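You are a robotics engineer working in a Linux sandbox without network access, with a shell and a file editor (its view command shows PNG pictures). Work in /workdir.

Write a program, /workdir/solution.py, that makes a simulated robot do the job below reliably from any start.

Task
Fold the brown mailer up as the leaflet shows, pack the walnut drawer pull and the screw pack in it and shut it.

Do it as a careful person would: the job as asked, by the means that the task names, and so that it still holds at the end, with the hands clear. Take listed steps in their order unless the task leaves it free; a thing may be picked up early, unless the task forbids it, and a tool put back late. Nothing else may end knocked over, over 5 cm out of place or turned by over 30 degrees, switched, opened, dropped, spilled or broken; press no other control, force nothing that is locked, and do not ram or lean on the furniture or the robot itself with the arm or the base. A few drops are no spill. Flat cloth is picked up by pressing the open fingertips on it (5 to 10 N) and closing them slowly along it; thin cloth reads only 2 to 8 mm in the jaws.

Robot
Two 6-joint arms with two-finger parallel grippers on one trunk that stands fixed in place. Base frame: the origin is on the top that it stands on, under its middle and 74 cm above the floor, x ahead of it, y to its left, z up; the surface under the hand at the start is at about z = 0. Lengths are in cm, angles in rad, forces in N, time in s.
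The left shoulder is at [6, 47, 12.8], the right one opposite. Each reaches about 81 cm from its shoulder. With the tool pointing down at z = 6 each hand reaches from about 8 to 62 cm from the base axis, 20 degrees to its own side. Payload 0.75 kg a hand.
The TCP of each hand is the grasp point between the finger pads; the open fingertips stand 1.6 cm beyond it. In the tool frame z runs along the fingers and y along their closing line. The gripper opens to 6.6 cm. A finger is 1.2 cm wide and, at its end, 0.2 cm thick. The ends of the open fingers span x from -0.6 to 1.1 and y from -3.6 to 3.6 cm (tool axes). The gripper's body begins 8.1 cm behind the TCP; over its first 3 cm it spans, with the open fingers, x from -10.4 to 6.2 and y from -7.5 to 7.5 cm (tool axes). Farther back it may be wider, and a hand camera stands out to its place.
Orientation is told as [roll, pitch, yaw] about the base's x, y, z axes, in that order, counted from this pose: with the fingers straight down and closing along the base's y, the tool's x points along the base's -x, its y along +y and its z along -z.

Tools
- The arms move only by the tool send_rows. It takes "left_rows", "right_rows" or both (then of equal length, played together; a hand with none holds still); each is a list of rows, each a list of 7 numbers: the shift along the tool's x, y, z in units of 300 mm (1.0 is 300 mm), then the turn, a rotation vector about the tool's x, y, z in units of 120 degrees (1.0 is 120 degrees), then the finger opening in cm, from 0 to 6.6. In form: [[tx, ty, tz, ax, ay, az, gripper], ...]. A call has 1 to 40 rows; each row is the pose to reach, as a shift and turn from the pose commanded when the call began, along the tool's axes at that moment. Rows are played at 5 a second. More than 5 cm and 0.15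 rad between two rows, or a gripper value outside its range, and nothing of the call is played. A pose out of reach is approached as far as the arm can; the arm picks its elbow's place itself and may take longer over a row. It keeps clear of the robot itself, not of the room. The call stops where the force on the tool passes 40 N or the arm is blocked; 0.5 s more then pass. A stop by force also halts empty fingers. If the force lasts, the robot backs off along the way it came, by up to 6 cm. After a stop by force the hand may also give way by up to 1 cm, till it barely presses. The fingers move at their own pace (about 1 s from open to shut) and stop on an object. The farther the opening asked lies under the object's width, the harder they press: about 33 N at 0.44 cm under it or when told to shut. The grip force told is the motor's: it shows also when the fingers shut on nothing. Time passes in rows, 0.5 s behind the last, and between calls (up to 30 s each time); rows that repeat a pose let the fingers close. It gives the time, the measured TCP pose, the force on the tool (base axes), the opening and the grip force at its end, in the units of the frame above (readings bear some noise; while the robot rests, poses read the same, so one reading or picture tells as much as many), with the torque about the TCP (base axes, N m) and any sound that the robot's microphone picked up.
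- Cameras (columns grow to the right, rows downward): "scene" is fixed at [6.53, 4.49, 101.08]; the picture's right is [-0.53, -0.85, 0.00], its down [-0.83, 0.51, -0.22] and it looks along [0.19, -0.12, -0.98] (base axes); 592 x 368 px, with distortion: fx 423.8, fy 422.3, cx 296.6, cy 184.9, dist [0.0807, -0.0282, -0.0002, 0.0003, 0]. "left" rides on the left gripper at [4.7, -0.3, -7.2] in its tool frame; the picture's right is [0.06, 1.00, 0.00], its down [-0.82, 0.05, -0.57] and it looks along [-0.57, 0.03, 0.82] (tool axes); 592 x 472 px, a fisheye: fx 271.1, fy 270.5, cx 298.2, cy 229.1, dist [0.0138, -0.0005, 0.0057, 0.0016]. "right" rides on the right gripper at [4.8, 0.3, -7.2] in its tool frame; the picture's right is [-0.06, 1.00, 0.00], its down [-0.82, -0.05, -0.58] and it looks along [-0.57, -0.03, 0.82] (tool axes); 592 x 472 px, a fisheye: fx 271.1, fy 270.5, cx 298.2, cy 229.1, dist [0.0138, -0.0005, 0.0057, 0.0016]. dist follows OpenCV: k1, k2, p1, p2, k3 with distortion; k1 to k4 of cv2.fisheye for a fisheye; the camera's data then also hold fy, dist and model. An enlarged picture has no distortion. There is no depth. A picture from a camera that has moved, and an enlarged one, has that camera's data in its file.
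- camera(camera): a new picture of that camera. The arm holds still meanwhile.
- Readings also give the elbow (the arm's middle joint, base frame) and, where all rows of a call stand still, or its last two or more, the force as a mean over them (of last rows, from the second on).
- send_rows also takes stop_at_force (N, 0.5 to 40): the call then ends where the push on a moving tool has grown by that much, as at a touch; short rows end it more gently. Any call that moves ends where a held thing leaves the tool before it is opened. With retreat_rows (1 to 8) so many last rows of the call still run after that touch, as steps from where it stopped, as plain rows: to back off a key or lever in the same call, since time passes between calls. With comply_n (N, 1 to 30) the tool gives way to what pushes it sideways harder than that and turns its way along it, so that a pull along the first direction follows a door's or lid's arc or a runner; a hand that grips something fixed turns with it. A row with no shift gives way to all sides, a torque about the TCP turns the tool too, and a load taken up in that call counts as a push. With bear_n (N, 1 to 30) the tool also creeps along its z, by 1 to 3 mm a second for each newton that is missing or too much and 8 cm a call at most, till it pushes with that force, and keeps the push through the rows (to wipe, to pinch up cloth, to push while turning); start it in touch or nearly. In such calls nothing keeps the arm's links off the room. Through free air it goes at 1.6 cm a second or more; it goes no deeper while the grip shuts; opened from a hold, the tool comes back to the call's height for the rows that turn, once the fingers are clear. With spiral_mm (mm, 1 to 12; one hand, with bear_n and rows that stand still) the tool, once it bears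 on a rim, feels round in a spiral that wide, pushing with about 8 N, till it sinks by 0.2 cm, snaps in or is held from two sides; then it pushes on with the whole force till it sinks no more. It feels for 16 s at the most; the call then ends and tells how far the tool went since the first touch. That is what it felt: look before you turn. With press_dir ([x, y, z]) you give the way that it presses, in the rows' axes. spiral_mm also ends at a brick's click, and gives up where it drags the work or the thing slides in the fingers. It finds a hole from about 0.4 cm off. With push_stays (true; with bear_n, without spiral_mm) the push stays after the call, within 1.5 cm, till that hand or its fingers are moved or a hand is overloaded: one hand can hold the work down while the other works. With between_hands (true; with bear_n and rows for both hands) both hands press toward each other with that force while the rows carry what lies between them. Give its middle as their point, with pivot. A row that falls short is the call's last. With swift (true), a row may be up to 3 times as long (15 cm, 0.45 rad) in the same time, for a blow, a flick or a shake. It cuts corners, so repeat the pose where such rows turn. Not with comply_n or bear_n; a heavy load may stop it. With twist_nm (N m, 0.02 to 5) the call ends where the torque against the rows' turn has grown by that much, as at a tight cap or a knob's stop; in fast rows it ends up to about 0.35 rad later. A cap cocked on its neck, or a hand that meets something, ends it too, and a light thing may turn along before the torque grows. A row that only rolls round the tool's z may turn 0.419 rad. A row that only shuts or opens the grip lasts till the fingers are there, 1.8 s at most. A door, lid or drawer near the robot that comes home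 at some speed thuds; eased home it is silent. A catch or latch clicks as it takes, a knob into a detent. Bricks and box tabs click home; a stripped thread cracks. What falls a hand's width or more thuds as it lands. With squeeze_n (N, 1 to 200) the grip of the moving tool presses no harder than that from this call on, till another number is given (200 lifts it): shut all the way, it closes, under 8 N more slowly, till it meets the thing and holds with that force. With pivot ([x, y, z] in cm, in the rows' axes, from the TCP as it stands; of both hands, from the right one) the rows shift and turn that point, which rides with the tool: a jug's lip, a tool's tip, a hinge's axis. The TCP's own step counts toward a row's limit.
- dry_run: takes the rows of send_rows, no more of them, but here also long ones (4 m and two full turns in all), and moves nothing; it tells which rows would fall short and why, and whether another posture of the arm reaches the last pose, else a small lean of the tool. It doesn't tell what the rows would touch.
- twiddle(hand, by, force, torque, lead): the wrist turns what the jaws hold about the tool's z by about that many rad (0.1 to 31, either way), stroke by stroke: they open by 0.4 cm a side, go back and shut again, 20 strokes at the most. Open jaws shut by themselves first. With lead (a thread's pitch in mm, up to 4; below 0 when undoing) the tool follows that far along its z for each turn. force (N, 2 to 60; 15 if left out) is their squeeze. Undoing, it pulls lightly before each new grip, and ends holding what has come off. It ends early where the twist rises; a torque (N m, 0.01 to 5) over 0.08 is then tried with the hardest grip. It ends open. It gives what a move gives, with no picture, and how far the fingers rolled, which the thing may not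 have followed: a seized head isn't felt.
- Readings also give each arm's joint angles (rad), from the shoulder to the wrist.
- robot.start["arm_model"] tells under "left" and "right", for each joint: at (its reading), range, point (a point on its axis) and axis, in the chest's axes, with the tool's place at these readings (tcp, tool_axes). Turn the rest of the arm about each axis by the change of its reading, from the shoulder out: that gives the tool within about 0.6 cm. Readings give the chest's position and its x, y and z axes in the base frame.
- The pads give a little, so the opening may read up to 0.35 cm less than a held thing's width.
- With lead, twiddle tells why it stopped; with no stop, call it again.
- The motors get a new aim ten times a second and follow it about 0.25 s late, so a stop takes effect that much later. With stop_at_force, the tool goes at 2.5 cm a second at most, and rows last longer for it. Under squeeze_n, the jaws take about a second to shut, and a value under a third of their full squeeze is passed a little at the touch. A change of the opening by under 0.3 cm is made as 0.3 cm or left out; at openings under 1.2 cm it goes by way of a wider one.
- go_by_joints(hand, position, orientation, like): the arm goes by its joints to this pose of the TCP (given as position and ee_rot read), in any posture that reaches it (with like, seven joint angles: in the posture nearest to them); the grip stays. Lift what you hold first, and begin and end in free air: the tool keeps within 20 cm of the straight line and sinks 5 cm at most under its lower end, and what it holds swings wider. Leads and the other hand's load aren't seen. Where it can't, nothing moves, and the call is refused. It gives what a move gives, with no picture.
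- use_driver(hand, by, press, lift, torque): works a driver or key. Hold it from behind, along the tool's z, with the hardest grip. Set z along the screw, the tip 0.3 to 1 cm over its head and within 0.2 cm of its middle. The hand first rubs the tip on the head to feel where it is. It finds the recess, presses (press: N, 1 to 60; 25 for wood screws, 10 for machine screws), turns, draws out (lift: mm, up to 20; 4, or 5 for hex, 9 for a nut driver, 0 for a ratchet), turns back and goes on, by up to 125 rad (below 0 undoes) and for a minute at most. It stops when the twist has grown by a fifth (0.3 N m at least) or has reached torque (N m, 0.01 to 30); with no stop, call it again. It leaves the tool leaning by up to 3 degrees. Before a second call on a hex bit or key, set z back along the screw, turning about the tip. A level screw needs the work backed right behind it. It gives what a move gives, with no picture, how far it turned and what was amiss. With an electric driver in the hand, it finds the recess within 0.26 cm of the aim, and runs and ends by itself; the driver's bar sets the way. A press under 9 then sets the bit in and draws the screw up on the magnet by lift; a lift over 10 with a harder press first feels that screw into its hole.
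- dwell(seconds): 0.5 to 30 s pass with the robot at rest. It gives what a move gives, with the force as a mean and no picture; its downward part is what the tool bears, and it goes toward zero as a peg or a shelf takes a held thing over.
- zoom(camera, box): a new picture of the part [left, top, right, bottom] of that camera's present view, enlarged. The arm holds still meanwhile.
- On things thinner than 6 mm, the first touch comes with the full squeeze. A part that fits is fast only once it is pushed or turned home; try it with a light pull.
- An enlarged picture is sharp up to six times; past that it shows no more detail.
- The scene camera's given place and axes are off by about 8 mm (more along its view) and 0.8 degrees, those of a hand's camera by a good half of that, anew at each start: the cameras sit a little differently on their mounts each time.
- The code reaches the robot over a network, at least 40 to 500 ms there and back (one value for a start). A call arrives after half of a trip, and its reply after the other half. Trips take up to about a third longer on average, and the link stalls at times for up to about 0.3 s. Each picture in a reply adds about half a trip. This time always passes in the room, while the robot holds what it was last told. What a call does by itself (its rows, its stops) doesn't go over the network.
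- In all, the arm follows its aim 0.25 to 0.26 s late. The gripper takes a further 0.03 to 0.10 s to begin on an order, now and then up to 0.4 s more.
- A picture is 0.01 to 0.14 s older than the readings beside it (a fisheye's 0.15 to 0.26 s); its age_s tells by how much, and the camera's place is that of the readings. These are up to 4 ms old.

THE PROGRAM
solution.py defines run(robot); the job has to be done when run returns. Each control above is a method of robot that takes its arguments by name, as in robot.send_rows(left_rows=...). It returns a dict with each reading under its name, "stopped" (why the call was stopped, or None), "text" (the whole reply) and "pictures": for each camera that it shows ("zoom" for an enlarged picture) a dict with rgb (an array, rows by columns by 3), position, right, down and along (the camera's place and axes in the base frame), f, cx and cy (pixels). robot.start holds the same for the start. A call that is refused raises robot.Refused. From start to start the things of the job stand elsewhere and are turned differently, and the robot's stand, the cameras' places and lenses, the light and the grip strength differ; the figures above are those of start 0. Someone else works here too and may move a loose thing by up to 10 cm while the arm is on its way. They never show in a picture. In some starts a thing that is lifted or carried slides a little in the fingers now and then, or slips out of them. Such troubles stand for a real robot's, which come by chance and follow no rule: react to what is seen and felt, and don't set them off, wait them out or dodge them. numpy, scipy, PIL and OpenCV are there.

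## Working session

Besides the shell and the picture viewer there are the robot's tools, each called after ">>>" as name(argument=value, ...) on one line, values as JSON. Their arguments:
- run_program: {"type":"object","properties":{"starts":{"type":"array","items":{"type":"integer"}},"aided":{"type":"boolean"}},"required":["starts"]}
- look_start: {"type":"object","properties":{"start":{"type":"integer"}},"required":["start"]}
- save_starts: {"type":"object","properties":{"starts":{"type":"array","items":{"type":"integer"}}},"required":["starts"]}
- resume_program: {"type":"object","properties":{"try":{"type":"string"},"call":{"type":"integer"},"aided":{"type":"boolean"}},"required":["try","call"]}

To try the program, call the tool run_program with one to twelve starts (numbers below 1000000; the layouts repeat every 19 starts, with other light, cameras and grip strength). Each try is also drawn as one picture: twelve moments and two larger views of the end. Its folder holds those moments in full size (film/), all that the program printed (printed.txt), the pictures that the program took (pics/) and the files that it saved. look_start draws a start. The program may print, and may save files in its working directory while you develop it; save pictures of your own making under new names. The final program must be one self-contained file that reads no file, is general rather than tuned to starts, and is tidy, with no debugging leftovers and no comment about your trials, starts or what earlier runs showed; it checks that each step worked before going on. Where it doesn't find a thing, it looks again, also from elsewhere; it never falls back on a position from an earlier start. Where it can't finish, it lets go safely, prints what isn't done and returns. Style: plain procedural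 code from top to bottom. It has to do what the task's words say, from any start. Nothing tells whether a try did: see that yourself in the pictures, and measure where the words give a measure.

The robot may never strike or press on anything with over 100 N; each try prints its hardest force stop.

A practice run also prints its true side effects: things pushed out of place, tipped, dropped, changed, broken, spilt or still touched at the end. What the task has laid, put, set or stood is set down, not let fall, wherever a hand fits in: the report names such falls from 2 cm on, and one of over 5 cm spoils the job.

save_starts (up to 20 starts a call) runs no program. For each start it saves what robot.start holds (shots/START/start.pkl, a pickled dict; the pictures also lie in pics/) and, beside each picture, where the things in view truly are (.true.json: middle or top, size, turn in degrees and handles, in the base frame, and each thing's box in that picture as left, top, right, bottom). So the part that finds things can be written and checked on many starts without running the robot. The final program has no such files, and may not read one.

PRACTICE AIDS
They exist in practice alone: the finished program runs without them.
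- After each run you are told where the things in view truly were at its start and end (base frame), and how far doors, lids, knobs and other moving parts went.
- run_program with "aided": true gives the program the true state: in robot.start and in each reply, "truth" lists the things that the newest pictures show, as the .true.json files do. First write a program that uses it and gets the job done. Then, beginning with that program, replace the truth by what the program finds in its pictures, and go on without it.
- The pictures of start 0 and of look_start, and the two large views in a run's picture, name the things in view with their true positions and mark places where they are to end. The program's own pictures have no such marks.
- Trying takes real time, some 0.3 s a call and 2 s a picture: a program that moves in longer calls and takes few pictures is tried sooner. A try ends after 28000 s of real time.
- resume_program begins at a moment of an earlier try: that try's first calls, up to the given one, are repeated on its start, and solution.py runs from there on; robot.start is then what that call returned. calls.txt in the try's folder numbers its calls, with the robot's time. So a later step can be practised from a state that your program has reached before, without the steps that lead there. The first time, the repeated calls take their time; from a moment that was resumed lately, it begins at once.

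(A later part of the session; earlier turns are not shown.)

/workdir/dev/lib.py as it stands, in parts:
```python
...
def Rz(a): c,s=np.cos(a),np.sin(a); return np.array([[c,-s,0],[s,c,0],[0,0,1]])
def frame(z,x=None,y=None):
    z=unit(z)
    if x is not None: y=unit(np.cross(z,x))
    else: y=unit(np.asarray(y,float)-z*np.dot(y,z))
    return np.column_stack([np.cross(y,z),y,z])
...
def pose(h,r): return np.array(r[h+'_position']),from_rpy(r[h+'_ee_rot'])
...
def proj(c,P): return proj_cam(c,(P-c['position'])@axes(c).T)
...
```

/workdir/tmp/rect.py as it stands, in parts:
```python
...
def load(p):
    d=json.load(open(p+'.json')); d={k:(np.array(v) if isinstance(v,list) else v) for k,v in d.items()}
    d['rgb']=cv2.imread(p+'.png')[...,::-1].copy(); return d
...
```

View /workdir/tmp/a.png

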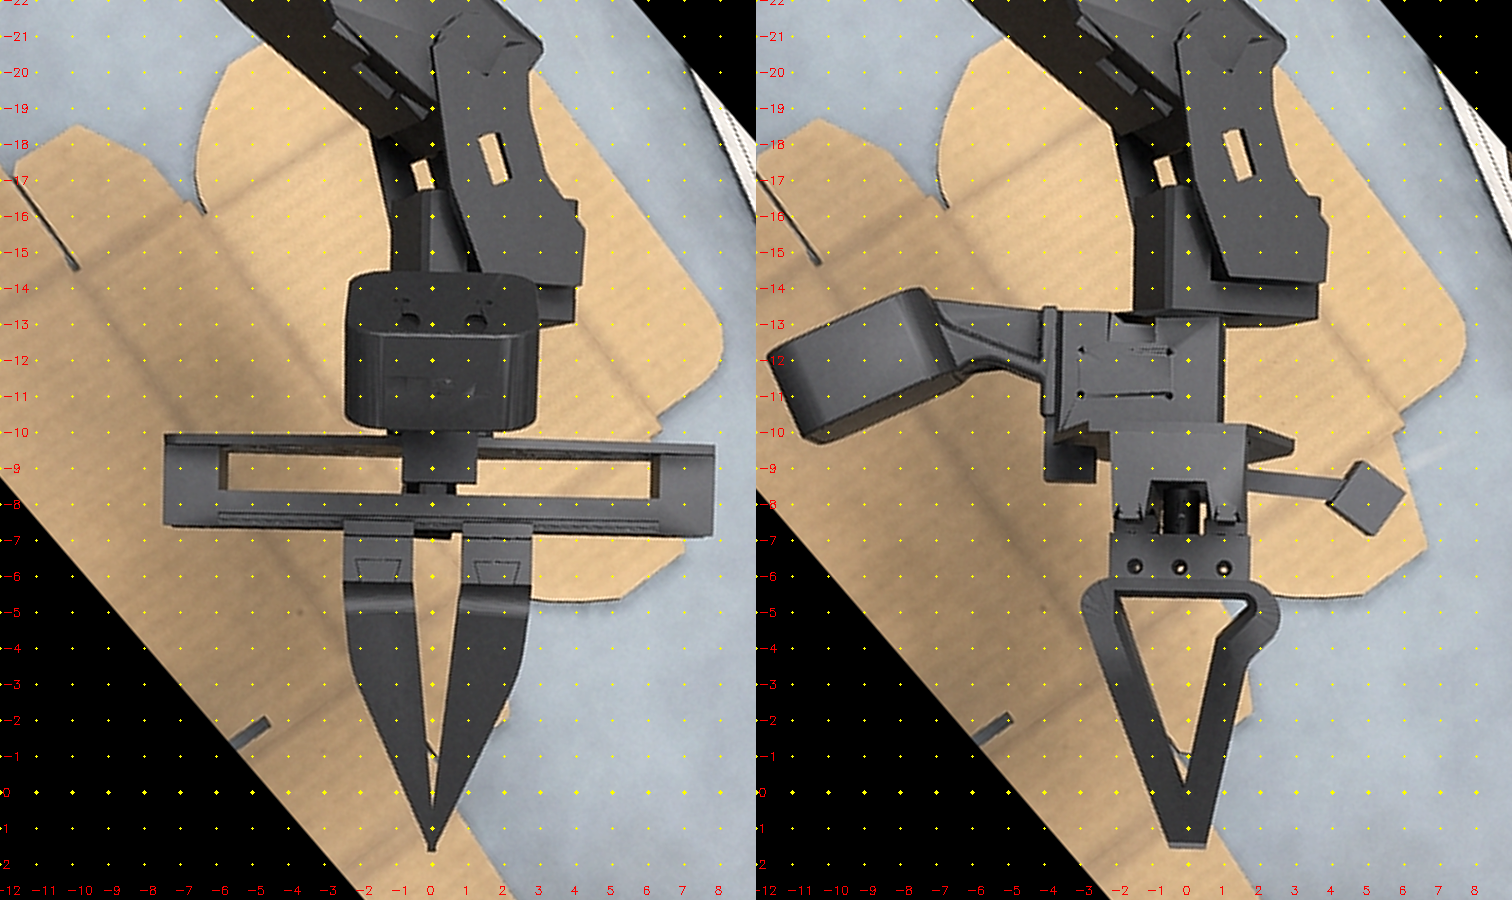

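```bash
cd /workdir; cat > tmp/an6.py <<'EOF'
import sys; sys.path.insert(0,'dev')
from lib import *
rng=np.random.default_rng(0)
for i in range(19):
    d=pickle.load(open(f'shots/{i}/start.pkl','rb'))
    T={}
    for c in ['scene','left','right']:
        for t in json.load(open(f'shots/{i}/pics/000_{c}.true.json'))['things']: T[t['name']]=t
    for cn in ['scene']+(['left'] if i%3==0 else []):
        c=d['pictures'][cn]; rgb=cv2.GaussianBlur(c['rgb'].astype(np.float32),(0,0),0.8)+1
        o=[]
        for n,z in (('table',0),('brown mailer',.3),('walnut drawer pull',2.6),('screw pack',2.2)):
            t=T[n if z else 'brown mailer']; R=Rz(np.radians(t['yaw']))
            P=(rng.uniform(-.4,.4,(300,3))*(t['size'] if z else [8,8,0])+([0,0,0] if z else [-19,12,0]))@R.T+t['centre']; P[:,2]=z
            px=proj(c,P).round().astype(int); ok=(px>=0).all(1)&(px[:,0]<592)&(px[:,1]<rgb.shape[0]); v=rgb[px[ok,1],px[ok,0]]
            if ok.sum()<5: o.append('-'); continue
            v=v[v.mean(1)>=np.percentile(v.mean(1),60)]; m=np.median(v,0)
            o.append(f'{n[:5]} L{m.mean():3.0f} rb{np.log(m[0]/m[2]):5.2f} rg{np.log(m[0]/m[1]):5.2f}')
        print(i,cn,f"f{c['f']:.0f}",c['rgb'].shape[:2],' | '.join(o))
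    p,R=pose('left',d); c=d['pictures']['left']; print('     ',R.T@(c['position']-p),R.T@c['along'],R.T@c['right'],c['f'],c['rgb'].shape)
EOF
python3 tmp/an6.py
```

```text
0 scene f424 (368, 592) table L183 rb 0.01 rg-0.01 | brown L170 rb 0.49 rg 0.19 | walnu L116 rb 0.47 rg 0.27 | screw L158 rb 1.22 rg 0.21
0 left f271 (472, 592) table L187 rb-0.08 rg-0.07 | brown L171 rb 0.42 rg 0.14 | walnu L  2 rb 0.13 rg 0.17 | screw L168 rb 1.30 rg 0.15
      [ 4.77 -0.35 -7.15] [-0.57  0.04  0.82] [ 0.06  1.   -0.  ] 271.1 (472, 592, 3)
1 scene f454 (368, 592) table L116 rb-0.05 rg-0.03 | brown L130 rb 0.47 rg 0.19 | walnu L 79 rb-0.04 rg-0.02 | screw L137 rb 1.18 rg 0.20
      [ 4.76 -0.38 -7.16] [-0.57  0.04  0.82] [ 0.06  1.   -0.  ] 271.1 (472, 592, 3)
2 scene f359 (368, 592) table L153 rb 0.06 rg 0.00 | brown L153 rb 0.57 rg 0.20 | walnu L115 rb 0.26 rg 0.13 | screw L158 rb 0.96 rg 0.17
      [ 4.79 -0.23 -7.15] [-0.57  0.03  0.82] [0.06 1.   0.  ] 271.1 (472, 592, 3)
3 scene f450 (368, 592) table L135 rb-0.06 rg-0.06 | brown L133 rb 0.45 rg 0.15 | walnu L106 rb-0.03 rg-0.04 | screw L196 rb 0.23 rg 0.01
3 left f271 (472, 592) - | brown L  2 rb-0.01 rg-0.01 | - | screw L157 rb 0.57 rg 0.11
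      [ 4.71 -0.2  -7.15] [-0.57  0.03  0.82] [ 0.06  1.   -0.  ] 271.1 (472, 592, 3)
4 scene f484 (368, 592) table L136 rb-0.05 rg-0.03 | brown L133 rb 0.48 rg 0.19 | walnu L106 rb-0.04 rg-0.03 | screw L143 rb 0.66 rg 0.15
      [ 4.69 -0.26 -7.15] [-0.57  0.03  0.82] [0.06 1.   0.  ] 271.1 (472, 592, 3)
5 scene f462 (368, 592) table L133 rb 0.04 rg 0.01 | brown L141 rb 0.52 rg 0.20 | walnu L114 rb 0.01 rg-0.01 | screw L134 rb 1.34 rg 0.22
      [ 4.66 -0.35 -7.16] [-0.58  0.03  0.82] [0.06 1.   0.  ] 271.1 (472, 592, 3)
6 scene f465 (368, 592) table L169 rb 0.04 rg-0.00 | brown L157 rb 0.53 rg 0.20 | walnu L109 rb 0.51 rg 0.30 | screw L 83 rb 0.11 rg 0.05
6 left f271 (472, 592) table L150 rb-0.08 rg-0.06 | brown L126 rb 0.44 rg 0.14 | walnu L  2 rb-0.07 rg-0.01 | screw L146 rb 1.20 rg 0.13
      [ 4.8  -0.21 -7.16] [-0.57  0.03  0.82] [0.06 1.   0.  ] 271.1 (472, 592, 3)
7 scene f359 (368, 592) table L133 rb-0.10 rg-0.05 | brown L127 rb 0.44 rg 0.17 | walnu L 96 rb 0.34 rg 0.23 | screw L148 rb 0.99 rg 0.18
      [ 4.69 -0.26 -7.16] [-0.57  0.03  0.82] [ 0.06  1.   -0.  ] 271.1 (472, 592, 3)
8 scene f415 (368, 592) table L129 rb-0.03 rg-0.03 | brown L128 rb 0.49 rg 0.19 | walnu L 83 rb 0.40 rg 0.26 | screw L167 rb 0.63 rg 0.15
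      [ 4.88 -0.34 -7.14] [-0.58  0.04  0.82] [ 0.06  1.   -0.  ] 271.1 (472, 592, 3)
9 scene f322 (368, 592) table L138 rb-0.06 rg-0.03 | brown L134 rb 0.46 rg 0.19 | walnu L 95 rb 0.39 rg 0.26 | screw L121 rb 0.56 rg 0.10
9 left f271 (472, 592) table L150 rb-0.12 rg-0.08 | - | - | -
      [ 4.79 -0.38 -7.16] [-0.57  0.04  0.82] [ 0.06  1.   -0.  ] 271.1 (472, 592, 3)
10 scene f373 (368, 592) table L131 rb-0.12 rg-0.05 | brown L139 rb 0.38 rg 0.15 | walnu L 91 rb-0.04 rg 0.02 | screw L139 rb 1.02 rg 0.17
      [ 4.67 -0.42 -7.15] [-0.57  0.03  0.82] [0.06 1.   0.  ] 271.1 (472, 592, 3)
11 scene f416 (368, 592) table L131 rb 0.14 rg 0.06 | brown L103 rb 0.67 rg 0.29 | walnu L116 rb 0.14 rg 0.06 | screw L111 rb 0.15 rg 0.08
      [ 4.75 -0.21 -7.14] [-0.57  0.04  0.82] [ 0.06  1.   -0.  ] 271.1 (472, 592, 3)
12 scene f376 (368, 592) table L127 rb 0.05 rg 0.01 | brown L151 rb 0.57 rg 0.22 | walnu L 97 rb 0.56 rg 0.33 | screw L157 rb 1.24 rg 0.21
12 left f271 (472, 592) table L120 rb 0.03 rg 0.01 | - | walnu L  2 rb-0.01 rg-0.02 | screw L167 rb 1.41 rg 0.22
      [ 4.71 -0.39 -7.15] [-0.57  0.03  0.82] [0.06 1.   0.  ] 271.1 (472, 592, 3)
13 scene f484 (368, 592) table L128 rb-0.10 rg-0.08 | brown L 79 rb 0.16 rg 0.07 | walnu L 86 rb 0.15 rg 0.11 | screw L139 rb 1.13 rg 0.15
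      [ 4.81 -0.37 -7.19] [-0.57  0.04  0.82] [ 0.06  1.   -0.  ] 271.1 (472, 592, 3)
14 scene f481 (368, 592) table L154 rb-0.07 rg-0.05 | brown L155 rb 0.44 rg 0.16 | walnu L127 rb 0.00 rg-0.00 | screw L165 rb 0.84 rg 0.14
      [ 4.67 -0.23 -7.18] [-0.58  0.03  0.82] [0.06 1.   0.  ] 271.1 (472, 592, 3)
15 scene f484 (368, 592) table L137 rb-0.03 rg-0.05 | brown L150 rb 0.45 rg 0.15 | walnu L108 rb 0.41 rg 0.24 | screw L158 rb 1.16 rg 0.16
15 left f271 (472, 592) table L142 rb 0.10 rg 0.04 | brown L142 rb 0.57 rg 0.23 | - | screw L  2 rb-0.03 rg-0.05
      [ 4.82 -0.3  -7.16] [-0.57  0.03  0.82] [ 0.06  1.   -0.  ] 271.1 (472, 592, 3)
16 scene f484 (368, 592) table L121 rb-0.08 rg-0.05 | brown L116 rb 0.46 rg 0.18 | walnu L 81 rb 0.43 rg 0.27 | screw L121 rb 1.22 rg 0.19
      [ 4.69 -0.36 -7.17] [-0.57  0.04  0.82] [ 0.06  1.   -0.  ] 271.1 (472, 592, 3)
17 scene f343 (368, 592) table L137 rb-0.10 rg-0.08 | brown L133 rb 0.42 rg 0.14 | walnu L 91 rb 0.13 rg 0.10 | screw L136 rb 0.91 rg 0.14
      [ 4.82 -0.35 -7.17] [-0.57  0.04  0.82] [ 0.06  1.   -0.  ] 271.1 (472, 592, 3)
18 scene f447 (368, 592) table L127 rb 0.05 rg 0.02 | brown L131 rb 0.57 rg 0.23 | walnu L 93 rb 0.25 rg 0.17 | screw L140 rb 1.22 rg 0.22
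18 left f271 (472, 592) table L123 rb 0.13 rg 0.06 | brown L  2 rb-0.05 rg-0.02 | - | -
      [ 4.69 -0.36 -7.14] [-0.57  0.04  0.82] [ 0.06  1.   -0.  ] 271.1 (472, 592, 3)
```

```bash
mkdir -p /workdir/src; cd /workdir; cat > src/a_base.py <<'EOF'
"""Fold the brown mailer, pack the drawer pull and the screw pack in it, and shut it.

Lengths are in cm. The mailer's frame has its origin on the table under the middle of its
floor: u runs along its length to the right, v from the front wall to the lid, w upward.
"""
import cv2
import numpy as np
from scipy.optimize import least_squares
from scipy.spatial.transform import Rotation

HANDS = ("left", "right")
SIDE = {"left": -1, "right": 1}
OTHER = {"left": "right", "right": "left"}

JOB = {}    # the robot, its last reading and what is known of the room
ARM = {}    # for each hand: where it is meant to be, what it was told, its calibration
BOX = {}    # the mailer's place and the angle of each crease


# ---------------------------------------------------------------- geometry

def unit(v):
    v = np.asarray(v, float)
    return v / np.linalg.norm(v, axis=-1, keepdims=True)


def rot_x(a):
    c, s = np.cos(a), np.sin(a)
    return np.array([[1, 0, 0], [0, c, -s], [0, s, c]])


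def rot_y(a):
    c, s = np.cos(a), np.sin(a)
    return np.array([[c, 0, s], [0, 1, 0], [-s, 0, c]])


def rot_z(a):
    c, s = np.cos(a), np.sin(a)
    return np.array([[c, -s, 0], [s, c, 0], [0, 0, 1]])


def turn(vector):
    return cv2.Rodrigues(np.array(vector, float))[0]


def turn_vector(matrix):
    return Rotation.from_matrix(matrix).as_rotvec()


def wrap(angle):
    return (angle + np.pi) % (2 * np.pi) - np.pi


# ---------------------------------------------------------------- the arms

SHOULDER = {"left": np.array([6.0, 47.0, 12.8]), "right": np.array([6.0, -47.0, 12.8])}
JOINT_SIGN = {"left": np.array([-1, 1, 1, -1, 1, -1]), "right": np.ones(6)}
JOINT_LOW = np.array([-2.9, -1.7, 0.32, -2.9, -1.75, -2.9])
JOINT_HIGH = np.array([2.9, 1.15, 3.0, 2.9, 2.1, 2.9])
UPPER_ARM, FOREARM, HAND_LENGTH, ELBOW_KINK = 30.585, 30.0, 19.97, 0.196
FLANGE_TO_TOOL = np.array([[0, 0, 1], [0, 1, 0], [-1, 0, 0.0]])
TOOL_DOWN = np.diag([-1.0, 1.0, -1.0])
TIP = np.array([0.25, 0.0, 1.6])                       # between the fingertips, tool axes
SAG = np.array([0, 2.55, 2.05, 12, 6, 20]) * 1e-3      # rad that a joint gives for each N m
DRAG = np.array([2.3, 2.3, 2.3, 1.0, 2.0, 3.5]) * 1e-3  # rad that an unloaded joint trails


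def links(hand, q):
    """The TCP's pose, and a point and the axis of each joint."""
    waist = rot_z(q[0])
    upper = waist @ rot_y(q[1] + ELBOW_KINK - np.pi / 2)
    fore = upper @ rot_y(q[2] - ELBOW_KINK) @ rot_x(q[3])
    flange = fore @ rot_y(q[4]) @ rot_x(q[5])
    elbow = SHOULDER[hand] + upper[:, 0] * UPPER_ARM
    wrist = elbow + fore[:, 0] * FOREARM
    points = np.array([SHOULDER[hand], SHOULDER[hand], elbow, wrist, wrist, wrist])
    axes = np.array([[0, 0, 1], waist[:, 1], waist[:, 1], fore[:, 0], fore[:, 1], flange[:, 0]])
    return wrist + flange[:, 0] * HAND_LENGTH, flange @ FLANGE_TO_TOOL, points, axes


def tip_pose(hand, q):
    tcp, R = links(hand, q)[:2]
    return tcp + R @ TIP, R


def joints_for(hand, tip, R, near=None):
    """The joint angles that bring the fingertips to a pose, with the wrist nearest to `near`."""
    w = tip - R @ TIP - R[:, 2] * HAND_LENGTH - SHOULDER[hand]
    waist = np.arctan2(w[1], w[0])
    bend = np.arccos(np.clip((w @ w - UPPER_ARM ** 2 - FOREARM ** 2) / (2 * UPPER_ARM * FOREARM), -1, 1))
    rise = np.arctan2(w[2], np.hypot(w[0], w[1]))
    rise += np.arctan2(FOREARM * np.sin(bend), UPPER_ARM + FOREARM * np.cos(bend))
    M = (rot_z(waist) @ rot_y(bend - rise)).T @ R @ FLANGE_TO_TOOL.T
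    a, b, c = np.arctan2(M[1, 0], -M[2, 0]), np.arccos(np.clip(M[0, 0], -1, 1)), np.arctan2(M[0, 1], M[0, 2])
    arm = [waist, np.pi / 2 - ELBOW_KINK - rise, bend + ELBOW_KINK]
    both = np.array([arm + [a, b, c], arm + [wrap(a + np.pi), -b, wrap(c + np.pi)]])
    if near is None:
        return both[np.argmin(np.abs(both[:, 3]))]
    return both[np.argmin(np.abs(both - near).sum(1))]


def weight_torques(hand, q):
    _, R, points, axes = links(hand, q)
    masses = ((0.8, (points[1] + points[2]) / 2, 2), (0.9, (points[2] + points[3]) / 2, 3),
              (0.85, points[3] + R @ [-1.0, 0, 10], 6))
    torques = np.zeros(6)
    for mass, middle, n in masses:
        lever = middle - points[:n]
        torques[:n] += 0.0981 * mass * (lever[:, 0] * axes[:n, 1] - lever[:, 1] * axes[:n, 0])
    return torques


def command_for(hand, q, way):
    """What the motors must be told for the joints to come to rest at q, moving in the sense `way`."""
    give = SAG * weight_torques(hand, q)
    return q - ARM[hand]["offset"] - give + way * (DRAG + 0.62 * np.abs(give))


def read_joints(hand):
    reading = JOB["reading"]
    near = np.array(reading[hand + "_joint angles"])[[0, 1, 3, 4, 5, 6]] * JOINT_SIGN[hand]
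    if abs(near[4]) < 0.3:
        return near
    R = Rotation.from_euler("xyz", reading[hand + "_ee_rot"]).as_matrix() @ TOOL_DOWN
    return joints_for(hand, reading[hand + "_position"] + R @ TIP, R, near)


def where(hand):
    """The fingertips' true pose."""
    return tip_pose(hand, read_joints(hand) + ARM[hand]["offset"])


def opening(hand):
    return JOB["reading"][hand + "_gripper_width"]


def take_reading(reply):
    JOB["reading"] = reply
    JOB["heard"] += reply["text"].count("click")


def adopt_pose(hand):
    """Carry on from where the arm is, after a call that ended elsewhere than planned."""
    arm = ARM[hand]
    arm["q"] = read_joints(hand) + arm["offset"]
    arm["told"] = links(hand, command_for(hand, arm["q"], np.zeros(6)))[:2]
    arm["sure"] = False


def jump(hand, q):
    """Go by the joints through free air. This also makes the commanded pose exactly known."""
    arm = ARM[hand]
    way = np.clip((q - arm["q"]) / 0.01, -1, 1)
    command = command_for(hand, q, way)
    tcp, R = links(hand, command)[:2]
    reply = JOB["robot"].go_by_joints(
        hand=hand, position=tcp.tolist(), like=np.insert(command * JOINT_SIGN[hand], 2, 0).tolist(),
        orientation=Rotation.from_matrix(R @ TOOL_DOWN).as_euler("xyz").tolist())
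    take_reading(reply)
    arm.update(q=q, way=way, told=(tcp, R), sure=True)
    if reply["stopped"]:
        adopt_pose(hand)


def play(tracks):
    """Send equally long lists of (joints, opening), one entry a row. False if they were cut short."""
    for first in range(0, len(next(iter(tracks.values()))), 40):
        rows = {}
        for hand, track in tracks.items():
            arm = ARM[hand]
            tcp0, R0 = arm["told"]
            rows[hand + "_rows"] = []
            for q, grip in track[first:first + 40]:
                way = np.clip(arm["way"] + (q - arm["q"]) / 0.002, -1, 1)
                tcp, R = links(hand, command_for(hand, q, way))[:2]
                arm.update(q=q, way=way, grip=grip, told=(tcp, R))
                row = np.r_[R0.T @ (tcp - tcp0) / 30, turn_vector(R0.T @ R) / np.radians(120), grip]
                rows[hand + "_rows"].append(row.tolist())
        reply = JOB["robot"].send_rows(**rows)
        take_reading(reply)
        if reply["stopped"] or "out of reach" in reply["text"]:
            for hand in tracks:
                adopt_pose(hand)
            return False
    return True


def to(hand, tip=None, R=None, grip=None, speed=8.0, by_joints=False, wait=0):
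    """A way point for `move`. What is left out stays as it is; speed is in cm/s, wait in rows."""
    return {hand: dict(tip=tip, R=R, grip=grip, speed=speed, by_joints=by_joints, wait=wait)}


def leg(hand, q0, goal):
    """The way to one way point, as a function of 0..1, and the rows that it needs."""
    p0, R0 = tip_pose(hand, q0)
    p1 = p0 if goal["tip"] is None else np.asarray(goal["tip"], float)
    R1 = R0 if goal["R"] is None else goal["R"]
    if goal["by_joints"]:
        qs = np.linspace(q0, joints_for(hand, p1, R1), 13)
    else:
        spin, qs = turn_vector(R1 @ R0.T), [q0]
        for t in np.linspace(0, 1, 13)[1:]:
            qs.append(joints_for(hand, p0 + t * (p1 - p0), turn(t * spin) @ R0, qs[-1]))
        qs = np.array(qs)
    poses = [tip_pose(hand, q) for q in qs]
    shift = max(np.linalg.norm(b[0] - a[0]) for a, b in zip(poses, poses[1:]))
    swing = max(np.linalg.norm(b[1] - a[1]) / np.sqrt(2) for a, b in zip(poses, poses[1:]))
    rows = 12 * max(5 * shift / goal["speed"], swing / 0.12, np.abs(np.diff(qs, axis=0)).max() / 0.2)
    return qs, int(np.ceil(max(rows, 1) - 1e-6))


def move(*points):
    """Pass through way points; two joined with | are reached together."""
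    hands = [h for h in HANDS if any(h in point for point in points)]
    tracks = {h: [(ARM[h]["q"], ARM[h]["grip"])] for h in hands}
    for point in points:
        legs = {h: leg(h, tracks[h][-1][0], goal) for h, goal in point.items()}
        n = max(rows for _, rows in legs.values())
        wait = max(goal["wait"] for goal in point.values())
        for h in hands:
            q, grip = tracks[h][-1]
            if h in point and point[h]["grip"] is not None:
                grip = point[h]["grip"]
            for k in range(1, n + wait + 1):
                if h in point:
                    q = np.array([np.interp(12 * k / n, np.arange(13), j) for j in legs[h][0].T])
                tracks[h].append((q, grip))
    return play({h: track[1:] for h, track in tracks.items()})


def pointing(along, camera_side=None, closing=None):
    """Tool axes with the fingers along a direction and the camera, or the closing line, toward another."""
    z = unit(along)
    y = unit(np.cross(z, camera_side) if closing is None else closing - z * np.dot(closing, z))
    return np.column_stack([np.cross(y, z), y, z])


def rest_pose(hand):
    s = SIDE[hand]
    return np.array([31.0, -s * 40.0, 22.0]), pointing([0, 0, -1], [-1, -s * 0.6, 0])


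EOF
cat > src/b_see.py <<'EOF'
# ---------------------------------------------------------------- cameras

def project(camera, points):
    q = (points - camera["position"]) @ camera["axes"].T
    model, k = camera.get("model"), camera.get("dist")
    if model == "fisheye":
        r = np.hypot(q[..., 0], q[..., 1]) + 1e-9
        t = np.arctan2(r, q[..., 2])
        scale = t * (1 + k[0] * t ** 2 + k[1] * t ** 4 + k[2] * t ** 6 + k[3] * t ** 8) / r
    else:
        scale = 1 / np.maximum(q[..., 2], 1e-3)
        if model == "radial":
            r2 = np.minimum((q[..., 0] ** 2 + q[..., 1] ** 2) * scale ** 2, 1.5)
            scale = scale * (1 + k[0] * r2 + k[1] * r2 ** 2 + k[4] * r2 ** 3)
    return np.stack([camera["cx"] + camera["f"] * scale * q[..., 0],
                     camera["cy"] + camera.get("fy", camera["f"]) * scale * q[..., 1]], -1)


def rays(camera, pixels):
    xy = (np.asarray(pixels, float) - [camera["cx"], camera["cy"]]) / [camera["f"], camera.get("fy", camera["f"])]
    model, k = camera.get("model"), camera.get("dist")
    t = d = np.linalg.norm(xy, axis=-1, keepdims=True) + 1e-9
    for _ in range(8):
        if model == "fisheye":
            t = d / (1 + k[0] * t ** 2 + k[1] * t ** 4 + k[2] * t ** 6 + k[3] * t ** 8)
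        elif model == "radial":
            t = d / (1 + k[0] * t ** 2 + k[1] * t ** 4 + k[4] * t ** 6)
    if model != "fisheye":
        t = np.arctan(t)
    return np.concatenate([xy / d * np.sin(t), np.cos(t)], -1) @ camera["axes"]


def sample(image, pixels):
    pixels = np.clip(pixels, -5, 5000).astype(np.float32)
    return cv2.remap(image, pixels[..., 0], pixels[..., 1], cv2.INTER_LINEAR, borderValue=0)


def shifted(camera, change):
    """The camera moved by change[:3] and turned by change[3:], in base axes."""
    return dict(camera, position=camera["position"] + change[:3], axes=camera["axes"] @ turn(change[3:6]).T)


def mounted(camera, offset, mount):
    """A hand camera's true place, given the errors of its arm's joints and of its mount."""
    tcp, R = links(camera["name"], camera["joints"] + offset)[:2]
    place, axes = camera["on_tool"]
    return dict(camera, position=tcp + R @ (place + mount[:3]), axes=axes @ turn(mount[3:]).T @ R.T)


def develop(name, picture):
    """Add a picture's true camera place, its brightness and its colour measures."""
    camera = dict(picture, name=name, position=np.array(picture["position"], float),
                  axes=np.array([picture["right"], picture["down"], picture["along"]]))
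    rgb = cv2.GaussianBlur(picture["rgb"].astype(np.float32), (0, 0), 0.7) + 3
    camera["light"] = rgb.mean(2) - 3
    camera["warm"] = np.log(rgb[..., 0] / rgb[..., 2])
    camera["red"] = np.log(rgb[..., 0] / rgb[..., 1])
    if name == "scene":
        return shifted(camera, JOB["scene_error"])
    camera["joints"] = read_joints(name)
    tcp, R = links(name, camera["joints"])[:2]
    camera["on_tool"] = ARM[name].setdefault("on_tool", (R.T @ (camera["position"] - tcp), camera["axes"] @ R))
    return mounted(camera, ARM[name]["offset"], ARM[name]["mount"])


def look(name):
    return develop(name, JOB["robot"].camera(camera=name)["pictures"][name])


def look_closely(points):
    """An enlarged scene picture that holds these points."""
    camera = shifted(JOB["scene"], JOB["scene_error"])
    pixels, size = project(camera, points), camera["rgb"].shape[1::-1]
    low = np.clip(pixels.min(0) - 12, 0, np.subtract(size, 40))
    high = np.clip(pixels.max(0) + 12, low + 40, size)
    reply = JOB["robot"].zoom(camera="scene", box=[int(x) for x in (*low, *high)])
    return develop("scene", reply["pictures"]["zoom"])


# ---------------------------------------------------------------- the flat blank

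CARD = 0.3
HALF_OUTLINE = [
    (0, 25.1), (5.6, 25.1), (6.4, 24.94), (7.15, 24.42), (7.55, 23.78), (7.7, 23.0), (7.7, 20.45), (8.22, 20.42),
    (8.25, 19.78), (12.55, 18.2), (12.55, 14.95), (11.65, 13.4), (10.6, 12.03), (9.65, 11.23), (8.95, 10.88),
    (8.3, 10.75), (8.3, 10.5), (9.0, 10.48), (9.05, 10.22), (11.2, 10.07), (13.66, 8.63), (13.66, 5.88),
    (13.28, 5.49), (13.28, 5.28), (14.6, 5.28), (14.65, 4.88), (20.3, 4.54), (20.3, 1.03), (20.6, 0.8),
    (20.6, 0.3), (20.6, -0.2), (20.6, -0.7), (20.3, -1.03), (20.3, -4.54), (14.65, -4.88), (14.6, -5.28),
    (13.28, -5.28), (13.28, -5.49), (13.66, -5.88), (13.66, -8.63), (11.2, -10.07), (9.05, -10.22),
    (9.0, -10.42), (1.1, -10.42), (0.93, -9.85), (0.57, -9.48), (0, -9.32)]
OUTLINE = np.array(HALF_OUTLINE + [(-u, v) for u, v in HALF_OUTLINE[-2:0:-1]])


def box_axes():
    return rot_z(BOX["yaw"])


def at(u, v, w):
    """A point of the mailer's frame in the base frame."""
    return np.array([BOX["x"], BOX["y"], 0]) + box_axes() @ [u, v, w]


def blank_corners():
    return np.array([at(u, v, 0) for u, v in OUTLINE])


def find_blank(cameras):
    """Match the blank's shape to the card-coloured part of the table. Gives how much of it was seen."""
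    step, reach = 0.5, 64
    x, y = np.meshgrid(np.arange(-35, 85, step), np.arange(-65, 65, step))
    table = np.stack([x, y, np.full_like(x, CARD)], -1)
    evidence = np.zeros(x.shape, np.float32)
    for camera in cameras:
        pixels = project(camera, table)
        seen, warm = sample(camera["light"], pixels) > 75, sample(camera["warm"], pixels)
        if seen.any():
            warm -= np.clip(np.percentile(warm[seen], 25), -0.2, 0.2)
            evidence += seen * np.where(np.abs(warm - 0.53) < 0.13, 1.0, -1.0 * (warm < 0.2))
    evidence = np.clip(evidence, -1, 1)
    best = -np.inf
    for yaw in np.radians(np.arange(-180, 180, 3)):
        shape = np.zeros((2 * reach + 1,) * 2, np.float32)
        cv2.fillPoly(shape, [np.round(OUTLINE @ rot_z(yaw)[:2, :2].T / step + reach).astype(np.int32)], 1)
        pattern = 2 * shape - cv2.dilate(shape, np.ones((9, 9), np.uint8))
        _, score, _, (col, row) = cv2.minMaxLoc(cv2.matchTemplate(evidence, pattern, cv2.TM_CCORR))
        if score / np.abs(pattern).sum() > best:
            best = score / np.abs(pattern).sum()
            BOX.update(x=x[0, col + reach], y=y[row + reach, 0], yaw=yaw)
    return best


def outline_samples():
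    points, normals = [], []
    for a, b in zip(OUTLINE, np.roll(OUTLINE, -1, 0)):
        n = int(np.linalg.norm(b - a) / 0.4)
        for k in range(n if n > 1 else 0):
            points.append([*(a + (b - a) * (k + 0.5) / n), CARD])
            normals.append(unit([a[1] - b[1], b[0] - a[0], 0]))
    return np.array(points), np.array(normals)


def find_outline(camera, reach):
    """Where the blank's edge shows, within `reach` pixels of where it is expected."""
    local, normals = outline_samples()
    points, normals = at(0, 0, 0) + local @ box_axes().T, normals @ box_axes().T
    facing = np.sum((camera["position"] - points) * normals, 1) > 0
    local[facing, 2] = points[facing, 2] = CARD / 2
    pixels = project(camera, points)
    along = project(camera, points + 0.02 * np.cross(normals, [0, 0, 1])) - pixels
    out = unit(along[:, ::-1] * [-1, 1] + 1e-12)
    out *= np.sign(np.sum(out * (project(camera, points + 0.02 * normals) - pixels), 1))[:, None]
    steps = np.arange(-reach - 3, reach + 3.01, 0.5)
    lines = pixels[:, None] + steps[:, None] * out[:, None]
    warm, light = sample(camera["warm"], lines), sample(camera["light"], lines)
    drop = (warm[:, 2:-10] - warm[:, 10:-2]) * (np.minimum(light[:, :-12], light[:, 12:]) > 60)
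    best = drop.argmax(1)
    peak = np.clip(warm[:, 5:-7] - warm[:, 7:-5], 0, None) ** 2 * (np.abs(np.arange(drop.shape[1]) - best[:, None]) <= 4)
    found = pixels + ((peak @ steps[6:-6]) / (peak.sum(1) + 1e-9))[:, None] * out
    good = (drop.max(1) > 0.22) & (best > 0) & (best < drop.shape[1] - 1)
    return local[good], found[good], out[good]


def outline_misses(camera, edge, place):
    local, found, out = edge
    points = local @ rot_z(place[2]).T + [place[0], place[1], 0]
    return np.sum((project(camera, points) - found) * out, 1)


def trace_outline(camera, reaches):
    """Follow the blank's edge in a picture whose camera is only roughly known. None if it doesn't fit."""
    place, change = (BOX["x"], BOX["y"], BOX["yaw"]), np.zeros(6)
    for reach in reaches:
        edge = find_outline(shifted(camera, change), reach)
        if len(edge[0]) < 60:
            return None
        firm = 1 + reach / 4
        change = least_squares(
            lambda c: np.r_[outline_misses(shifted(camera, c), edge, place), 0.3 * firm * c[:3], 10 * firm * c[3:]],
            change, loss="soft_l1" if reach > 10 else "cauchy", f_scale=max(0.5, reach / 10), max_nfev=30).x
    close = np.abs(outline_misses(shifted(camera, change), edge, place)) < 0.8
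    return tuple(part[close] for part in edge) if close.mean() > 0.75 else None


def calibrate(views):
    """Solve for the blank's place and the errors of joints and cameras, from pictures of its edge."""
    spread = np.r_[5, 5, 0.2, [1.0] * 3, [0.015] * 3, 2 * [0.015, 0.01, 0.01, 0.04, 0.04, 0.05, 0.4, 0.4, 0.4, 0.01, 0.01, 0.01]]
    start = np.r_[BOX["x"], BOX["y"], BOX["yaw"], np.zeros(30)]
    first = {"left": 9, "right": 21}

    def misses(z):
        x, out = start + z * spread, [z]
        for camera, edge, weight in views:
            if camera["name"] == "scene":
                camera = shifted(camera, x[3:9])
            else:
                k = first[camera["name"]]
                camera = mounted(camera, x[k:k + 6], x[k + 6:k + 12])
            out.append(weight @ outline_misses(camera, edge, x[:3]))
        return np.concatenate(out)

    x = start + least_squares(misses, np.zeros(33), loss="soft_l1", f_scale=2.0, max_nfev=25).x * spread
    BOX.update(x=x[0], y=x[1], yaw=x[2])
    JOB["scene_error"] = x[3:9]
    for hand, k in first.items():
        ARM[hand].update(offset=x[k:k + 6], mount=x[k + 6:k + 12], q=ARM[hand]["q"] + x[k:k + 6] - ARM[hand]["offset"])
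    return np.sqrt(np.mean(misses((x - start) / spread)[33:] ** 2))


def view_weight(camera, edge):
    """Turns a view's misses into six numbers of unit spread, allowing for the play in the arm."""
    play_of = np.array([0.06] * 3 + [0.002] * 3) * (0.2 if camera["name"] == "scene" else 1)
    place = (BOX["x"], BOX["y"], BOX["yaw"])
    here = outline_misses(camera, edge, place)
    slopes = np.array([outline_misses(shifted(camera, d), edge, place) - here for d in np.diag(play_of)])
    _, strength, directions = np.linalg.svd(slopes, full_matrices=False)
    return directions / np.sqrt(strength ** 2 + 0.6 ** 2)[:, None]


def survey():
    """Find the blank, then show it to every camera from several sides to calibrate them and the arms."""
    if find_blank([look("scene")] + JOB["first_views"]) < 0.3:
        return False
    JOB["first_views"] = []
    middle = at(0, 5, 0)
    middle[0] = np.clip(middle[0], 19, 30)
    cameras = [look_closely(blank_corners())]
    for out, up, lean_in, lean_ahead, roll in ((15, 13, 0.1, 0.0, 0.0), (13, 10, 0.3, -0.4, 1.1), (9, 9, 0.65, 0.0, 0.2),
                                               (13, 12, 0.3, 0.3, -1.1), (14, 8, 0.2, -0.35, -0.4)):
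        point = {}
        for hand, s in SIDE.items():
            R = pointing([lean_ahead, s * lean_in, -1], [0, -s, 0]) @ rot_z(s * roll)
            point |= to(hand, middle + [0, -s * out, up], R, 6.6, speed=18, by_joints=True, wait=1)
        move(point)
        cameras += [look(hand) for hand in HANDS]
    views = []
    for camera in cameras:
        edge = trace_outline(camera, (32, 24, 16, 10, 6, 4, 4))
        if edge is not None:
            views.append((camera, edge, view_weight(camera, edge)))
    names = [camera["name"] for camera, _, _ in views]
    if min(names.count(hand) for hand in HANDS) < 3 or "scene" not in names:
        return False
    return calibrate(views) < 2.5


def begin(robot):
    JOB.update(robot=robot, reading=robot.start, heard=0, scene_error=np.zeros(6))
    for hand in HANDS:
        ARM[hand] = dict(offset=np.zeros(6), mount=np.zeros(6), way=np.zeros(6), grip=6.6)
        adopt_pose(hand)
    JOB["scene"] = develop("scene", robot.start["pictures"]["scene"])
    JOB["first_views"] = [develop(hand, robot.start["pictures"][hand]) for hand in HANDS]
    move(to("left", *rest_pose("left"), speed=18) | to("right", *rest_pose("right"), speed=18))
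    for hand in HANDS:
        tip, R = rest_pose(hand)
        jump(hand, joints_for(hand, tip + [-1, 0, 1], R))


EOF
cat > dev/harness.py <<'EOF'

# ---------------- development harness
import pickle, json, time, sys, os, copy, traceback
np.set_printoptions(precision=2,suppress=True,linewidth=200)
class Spy:
    def __init__(s,robot,n=0): s.robot=robot; s.start=robot.start; s.Refused=robot.Refused; s.n=n; s.log=[]; s.truth=robot.start.get('truth',[]); s.tag=''
    def __getattr__(s,name):
        def f(**kw):
            r=getattr(s.robot,name)(**kw); s.n+=1
            if r.get('truth'): s.truth=r['truth']
            ex=[l for l in r['text'].split('\n') if not l.startswith(('left_','right_','chest','clock','left joints','right joints','taken')) and 'of its own' not in l]
            if ex: say('  !',s.n,' / '.join(ex))
            e=dict(n=s.n,name=name,kw={k:v for k,v in kw.items() if 'rows' not in k},r={k:v for k,v in r.items() if k not in('pictures','text')},ARM=copy.deepcopy(ARM),BOX=copy.deepcopy(BOX),JOB={k:copy.deepcopy(v) for k,v in JOB.items() if k not in('robot','scene','first_views','reading')},reading={k:v for k,v in JOB['reading'].items() if k not in('pictures','text','truth','arm_model')},tag=s.tag)
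            for k,p in (r.get('pictures') or {}).items():
                os.makedirs('p',exist_ok=True); fn=f"p/{s.n:03d}_{kw['camera']}_{s.tag}.png"; cv2.imwrite(fn,p['rgb'][...,::-1]); e['pic']=dict({a:b for a,b in p.items() if a!='rgb'},file=fn)
            s.log.append(e); return r
        return f
def say(*a):
    with open('notes.txt','a') as f: print(*a,file=f)
def truth(): return {t['name'].replace('brown mailer','').strip():t for t in JOB['robot'].truth}
def ang(n): return truth()[n]['now']
def local(p): return box_axes().T@(p-at(0,0,0))
def status(tag=''):
    T=truth(); m=T.get('')
    s=' '.join(f"{''.join(w[0] for w in n.split())}={t['now']:.0f}" for n,t in sorted(T.items()) if 'now' in t and abs(t['now'])>0.5)
    say(f"[{JOB['robot'].n} {JOB['reading']['clock']:.0f}s] {tag}:",s,(f"| box {m['centre']} {m['yaw']} t{m['tilt']}" if m else ''),'|',*[f"{h[0]} {np.round(local(where(h)[0]),2)} e{np.round(10*box_axes().T@(where(h)[0]-tip_pose(h,ARM[h]['q'])[0])).astype(int)} g{opening(h):.2f}" for h in HANDS])
def mark(tag):
    n=JOB['robot'].n; status('MARK '+tag)
    pickle.dump((n,ARM,BOX,{k:v for k,v in JOB.items() if k!='robot'}),open(f'state_{n}.pkl','wb'))
def snap(tag,*cams):
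    JOB['robot'].tag=tag
    for c in cams or ('scene',):
        if c=='scene': look_closely(np.array([at(u,v,w) for u in(-18,18) for v in(-10,14) for w in(0,10)]))
        else: look(c)
    JOB['robot'].tag=''
def start_dev(robot,body,resume=None):
    spy=Spy(robot)
    try:
        if resume:
            n,a,b,j=pickle.load(open(resume,'rb')); spy.n=n; ARM.update(a); BOX.update(b); JOB.update(j); JOB['robot']=spy
        body(spy)
    except Exception:
        say(traceback.format_exc())
    finally:
        pickle.dump(spy.log,open('log.pkl','wb'))
EOF
cat > mk <<'EOF'
#!/bin/bash
# mk experiment.py : build solution.py from the sources, the harness and an experiment
cd /workdir; cat src/*.py dev/harness.py "$@" > solution.py; python3 -m py_compile solution.py
EOF
chmod +x mk; cat > dev/e.py <<'EOF'
def body(robot):
    begin(robot); t=time.process_time()
    ok=survey(); say(ok,time.process_time()-t,BOX['x'],BOX['y'],np.degrees(BOX['yaw']),JOB['scene_error'])
    for h in HANDS: say(h,np.degrees(ARM[h]['offset']),ARM[h]['mount'][:3],np.degrees(ARM[h]['mount'][3:]))
    mark('surveyed')
    for h,s in SIDE.items():
        R=pointing([0,s*0.4,-1],[0,-s,0])
        p=at(0,3,0)+[0,-s*7,0]; p[0]=max(p[0],16)
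        move(to(h,p+[0,0,2],R,0,speed=15,by_joints=True))
        for z in (0.6,0.0,-0.6,-1.2):
            move(to(h,p+[0,0,z],speed=3,wait=2)); status(f'{h} z {z}'); say('   F',JOB['reading'].get(h+'_mean force'))
        move(to(h,p+[0,-s*10,12]))
def run(robot): start_dev(robot,body)
EOF
./mk dev/e.py
```

```text
(no output)
```

>>> run_program(starts=[7,6], aided=true)

```text
start 7: the program ran to its end; ended at 44 s after 32 calls; force stops 0; side effects: none; picture: runs/006_start7/film.png
truly, at the start (base frame, cm): brown mailer middle [22.4, 2.1, 0.2], turned -79.0 degrees; walnut drawer pull middle [21.8, -26.9, 1.3], turned -45.0 degrees; brown mailer inside top [22.8, 2.2, 0.3], turned -79.0 degrees; screw pack middle [35.0, -23.5, 1.1], turned -108.0 degrees; brown mailer lid middle [37.6, 4.9, 0.2], turned to -0.0 degrees (shut 90.0, open 0.0); brown mailer back wall middle [30.1, 3.5, 0.2], turned to -0.0 degrees (shut 90.0, open 0.0); brown mailer right lid wing middle [39.5, -5.0, 0.2], turned to 0.0 degrees (shut 90.0, open 0.0); brown mailer right back ear middle [32.0, -7.5, 0.2], turned to 0.0 degrees (shut 90.0, open 0.0); brown mailer tuck flap middle [44.7, 6.3, 0.2], turned to -0.0 degrees (shut 90.0, open 0.0); brown mailer left lid wing middle [35.8, 14.9, 0.2], turned to 0.0 degrees (shut 90.0, open 0.0); brown mailer left back ear middle [27.9, 14.5, 0.2], turned to 0.0 degrees (shut 90.0, open 0.0); brown mailer right outer wall middle [24.6, -9.7, 0.2], turned to -0.0 degrees (shut 90.0, open 0.0); brown mailer right wall top middle [25.2, -12.7, 0.2], turned to -0.0 degrees (shut 90.0, open 0.0); brown mailer left outer wall middle [20.2, 13.9, 0.2], turned to -0.0 degrees (shut 90.0, open 0.0); brown mailer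 right inner wall middle [25.7, -15.5, 0.2], turned to 0.0 degrees (shut 90.0, open 0.0); mailer leaflet middle [61.2, 6.6, 13.3], turned -93.0 degrees
truly, at the end (base frame, cm): brown mailer middle [22.7, 2.1, 0.2], turned -79.0 degrees; walnut drawer pull middle [21.8, -26.9, 1.3], turned -45.0 degrees; brown mailer inside top [23.1, 2.2, 0.3], turned -79.0 degrees; screw pack middle [35.0, -23.5, 1.1], turned -108.0 degrees; brown mailer right inner wall middle [26.0, -15.4, 0.2], turned to -0.0 degrees (shut 90.0, open 0.0); brown mailer right wall top middle [25.5, -12.6, 0.2], turned to -0.0 degrees (shut 90.0, open 0.0); brown mailer right outer wall middle [24.9, -9.7, 0.2], turned to 0.0 degrees (shut 90.0, open 0.0); brown mailer left inner wall middle [19.4, 19.7, 0.2], turned to -0.0 degrees (shut 90.0, open 0.0); brown mailer left back ear middle [28.1, 14.6, 0.2], turned to 0.1 degrees (shut 90.0, open 0.0); brown mailer left wall top middle [19.9, 16.9, 0.2], turned to -0.0 degrees (shut 90.0, open 0.0); brown mailer left outer wall middle [20.5, 13.9, 0.2], turned to 0.1 degrees (shut 90.0, open 0.0); brown mailer right front ear middle [17.3, -10.3, 0.2], turned to 0.0 degrees (shut 90.0, open 0.0); brown mailer right back ear middle [32.3, -7.5, 0.2], turned to 0.0 degrees (shut 90.0, open 0.0); brown mailer left lid wing middle [36.1, 14.9, 0.2], turned to 0.2 degrees (shut 90.0, open 0.0); brown mailer left front ear middle [13.1, 11.7, 0.2], turned to 0.0 degrees (shut 90.0, open 0.0); brown mailer back wall middle [30.4, 3.6, 0.2], turned to -0.0 degrees (shut 90.0, open 0.0)
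truly, parts that move: brown mailer lid turns from 90 (shut) to 0 (open) degrees: -0 at the start, -0.1 to -0 on the way, -0.1 at the end; brown mailer back wall turns from 90 (shut) to 0 (open) degrees: -0 at the start, -0 to 0.1 on the way, -0 at the end; brown mailer right lid wing turns from 90 (shut) to 0 (open) degrees: 0 at the start, 0 to 0 on the way, 0 at the end; brown mailer right back ear turns from 90 (shut) to 0 (open) degrees: 0 at the start, 0 to 0 on the way, 0 at the end; brown mailer tuck flap turns from 90 (shut) to 0 (open) degrees: -0 at the start, -0 to -0 on the way, -0 at the end; brown mailer left lid wing turns from 90 (shut) to 0 (open) degrees: 0 at the start, 0 to 0.2 on the way, 0.2 at the end; brown mailer left back ear turns from 90 (shut) to 0 (open) degrees: 0 at the start, 0 to 0.1 on the way, 0.1 at the end; brown mailer right outer wall turns from 90 (shut) to 0 (open) degrees: -0 at the start, -0 to 0.4 on the way, 0 at the end

start 6: the program ran to its end; ended at 55 s after 32 calls; force stops 0; side effects: none; picture: runs/006_start6/film.png
truly, at the start (base frame, cm): brown mailer middle [19.9, -1.8, 0.2], turned -90.0 degrees; walnut drawer pull middle [16.3, -34.6, 1.3], turned -28.0 degrees; brown mailer inside top [20.3, -1.8, 0.3], turned -90.0 degrees; screw pack middle [28.7, -25.0, 1.1], turned -129.0 degrees; brown mailer back wall middle [27.7, -1.8, 0.2], turned to -0.0 degrees (shut 90.0, open 0.0); brown mailer lid middle [35.3, -1.8, 0.2], turned to -0.0 degrees (shut 90.0, open 0.0); brown mailer left back ear middle [27.5, 9.4, 0.2], turned to 0.0 degrees (shut 90.0, open 0.0); brown mailer left lid wing middle [35.4, 8.3, 0.2], turned to 0.0 degrees (shut 90.0, open 0.0); brown mailer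 right back ear middle [27.5, -13.0, 0.2], turned to 0.0 degrees (shut 90.0, open 0.0); brown mailer right lid wing middle [35.4, -11.9, 0.2], turned to 0.0 degrees (shut 90.0, open 0.0); brown mailer tuck flap middle [42.6, -1.8, 0.2], turned to -0.0 degrees (shut 90.0, open 0.0); brown mailer left outer wall middle [19.9, 10.2, 0.2], turned to -0.0 degrees (shut 90.0, open 0.0); brown mailer right outer wall middle [19.9, -13.8, 0.2], turned to -0.0 degrees (shut 90.0, open 0.0); brown mailer left wall top middle [19.9, 13.2, 0.2], turned to -0.0 degrees (shut 90.0, open 0.0); brown mailer front wall middle [12.1, -1.8, 0.2], turned to 0.0 degrees (shut 90.0, open 0.0); brown mailer right wall top middle [19.9, -16.8, 0.2], turned to -0.0 degrees (shut 90.0, open 0.0)
truly, at the end (base frame, cm): brown mailer middle [20.2, -1.8, 0.2], turned -90.0 degrees; walnut drawer pull middle [16.3, -34.6, 1.3], turned -28.0 degrees; brown mailer inside top [20.6, -1.8, 0.3], turned -90.0 degrees; screw pack middle [28.7, -25.0, 1.1], turned -129.0 degrees; brown mailer right inner wall middle [20.2, -19.7, 0.2], turned to -0.0 degrees (shut 90.0, open 0.0); brown mailer left inner wall middle [20.1, 16.1, 0.2], turned to -0.0 degrees (shut 90.0, open 0.0); brown mailer right wall top middle [20.2, -16.8, 0.2], turned to -0.0 degrees (shut 90.0, open 0.0); brown mailer left wall top middle [20.1, 13.2, 0.2], turned to -0.0 degrees (shut 90.0, open 0.0); brown mailer right outer wall middle [20.2, -13.8, 0.2], turned to 0.0 degrees (shut 90.0, open 0.0); brown mailer left outer wall middle [20.1, 10.2, 0.2], turned to 0.1 degrees (shut 90.0, open 0.0); brown mailer right back ear middle [27.8, -13.0, 0.2], turned to 0.1 degrees (shut 90.0, open 0.0); brown mailer left back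 ear middle [27.8, 9.5, 0.2], turned to 0.1 degrees (shut 90.0, open 0.0); brown mailer right front ear middle [12.5, -13.0, 0.2], turned to 0.0 degrees (shut 90.0, open 0.0); brown mailer left front ear middle [12.5, 9.4, 0.2], turned to 0.0 degrees (shut 90.0, open 0.0); brown mailer right lid wing middle [35.7, -11.9, 0.2], turned to 0.0 degrees (shut 90.0, open 0.0); brown mailer left lid wing middle [35.7, 8.4, 0.2], turned to 0.2 degrees (shut 90.0, open 0.0)
truly, parts that move: brown mailer back wall turns from 90 (shut) to 0 (open) degrees: -0 at the start, -0 to 0.1 on the way, 0.1 at the end; brown mailer lid turns from 90 (shut) to 0 (open) degrees: -0 at the start, -0 to -0 on the way, -0 at the end; brown mailer left back ear turns from 90 (shut) to 0 (open) degrees: 0 at the start, 0 to 0.1 on the way, 0.1 at the end; brown mailer left lid wing turns from 90 (shut) to 0 (open) degrees: 0 at the start, 0 to 0.2 on the way, 0.2 at the end; brown mailer right back ear turns from 90 (shut) to 0 (open) degrees: 0 at the start, 0 to 0.1 on the way, 0.1 at the end; brown mailer right lid wing turns from 90 (shut) to 0 (open) degrees: 0 at the start, 0 to 0 on the way, 0 at the end; brown mailer tuck flap turns from 90 (shut) to 0 (open) degrees: -0 at the start, -0 to -0 on the way, -0 at the end; brown mailer left outer wall turns from 90 (shut) to 0 (open) degrees: -0 at the start, -0 to 0.4 on the way, 0.1 at the end
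```

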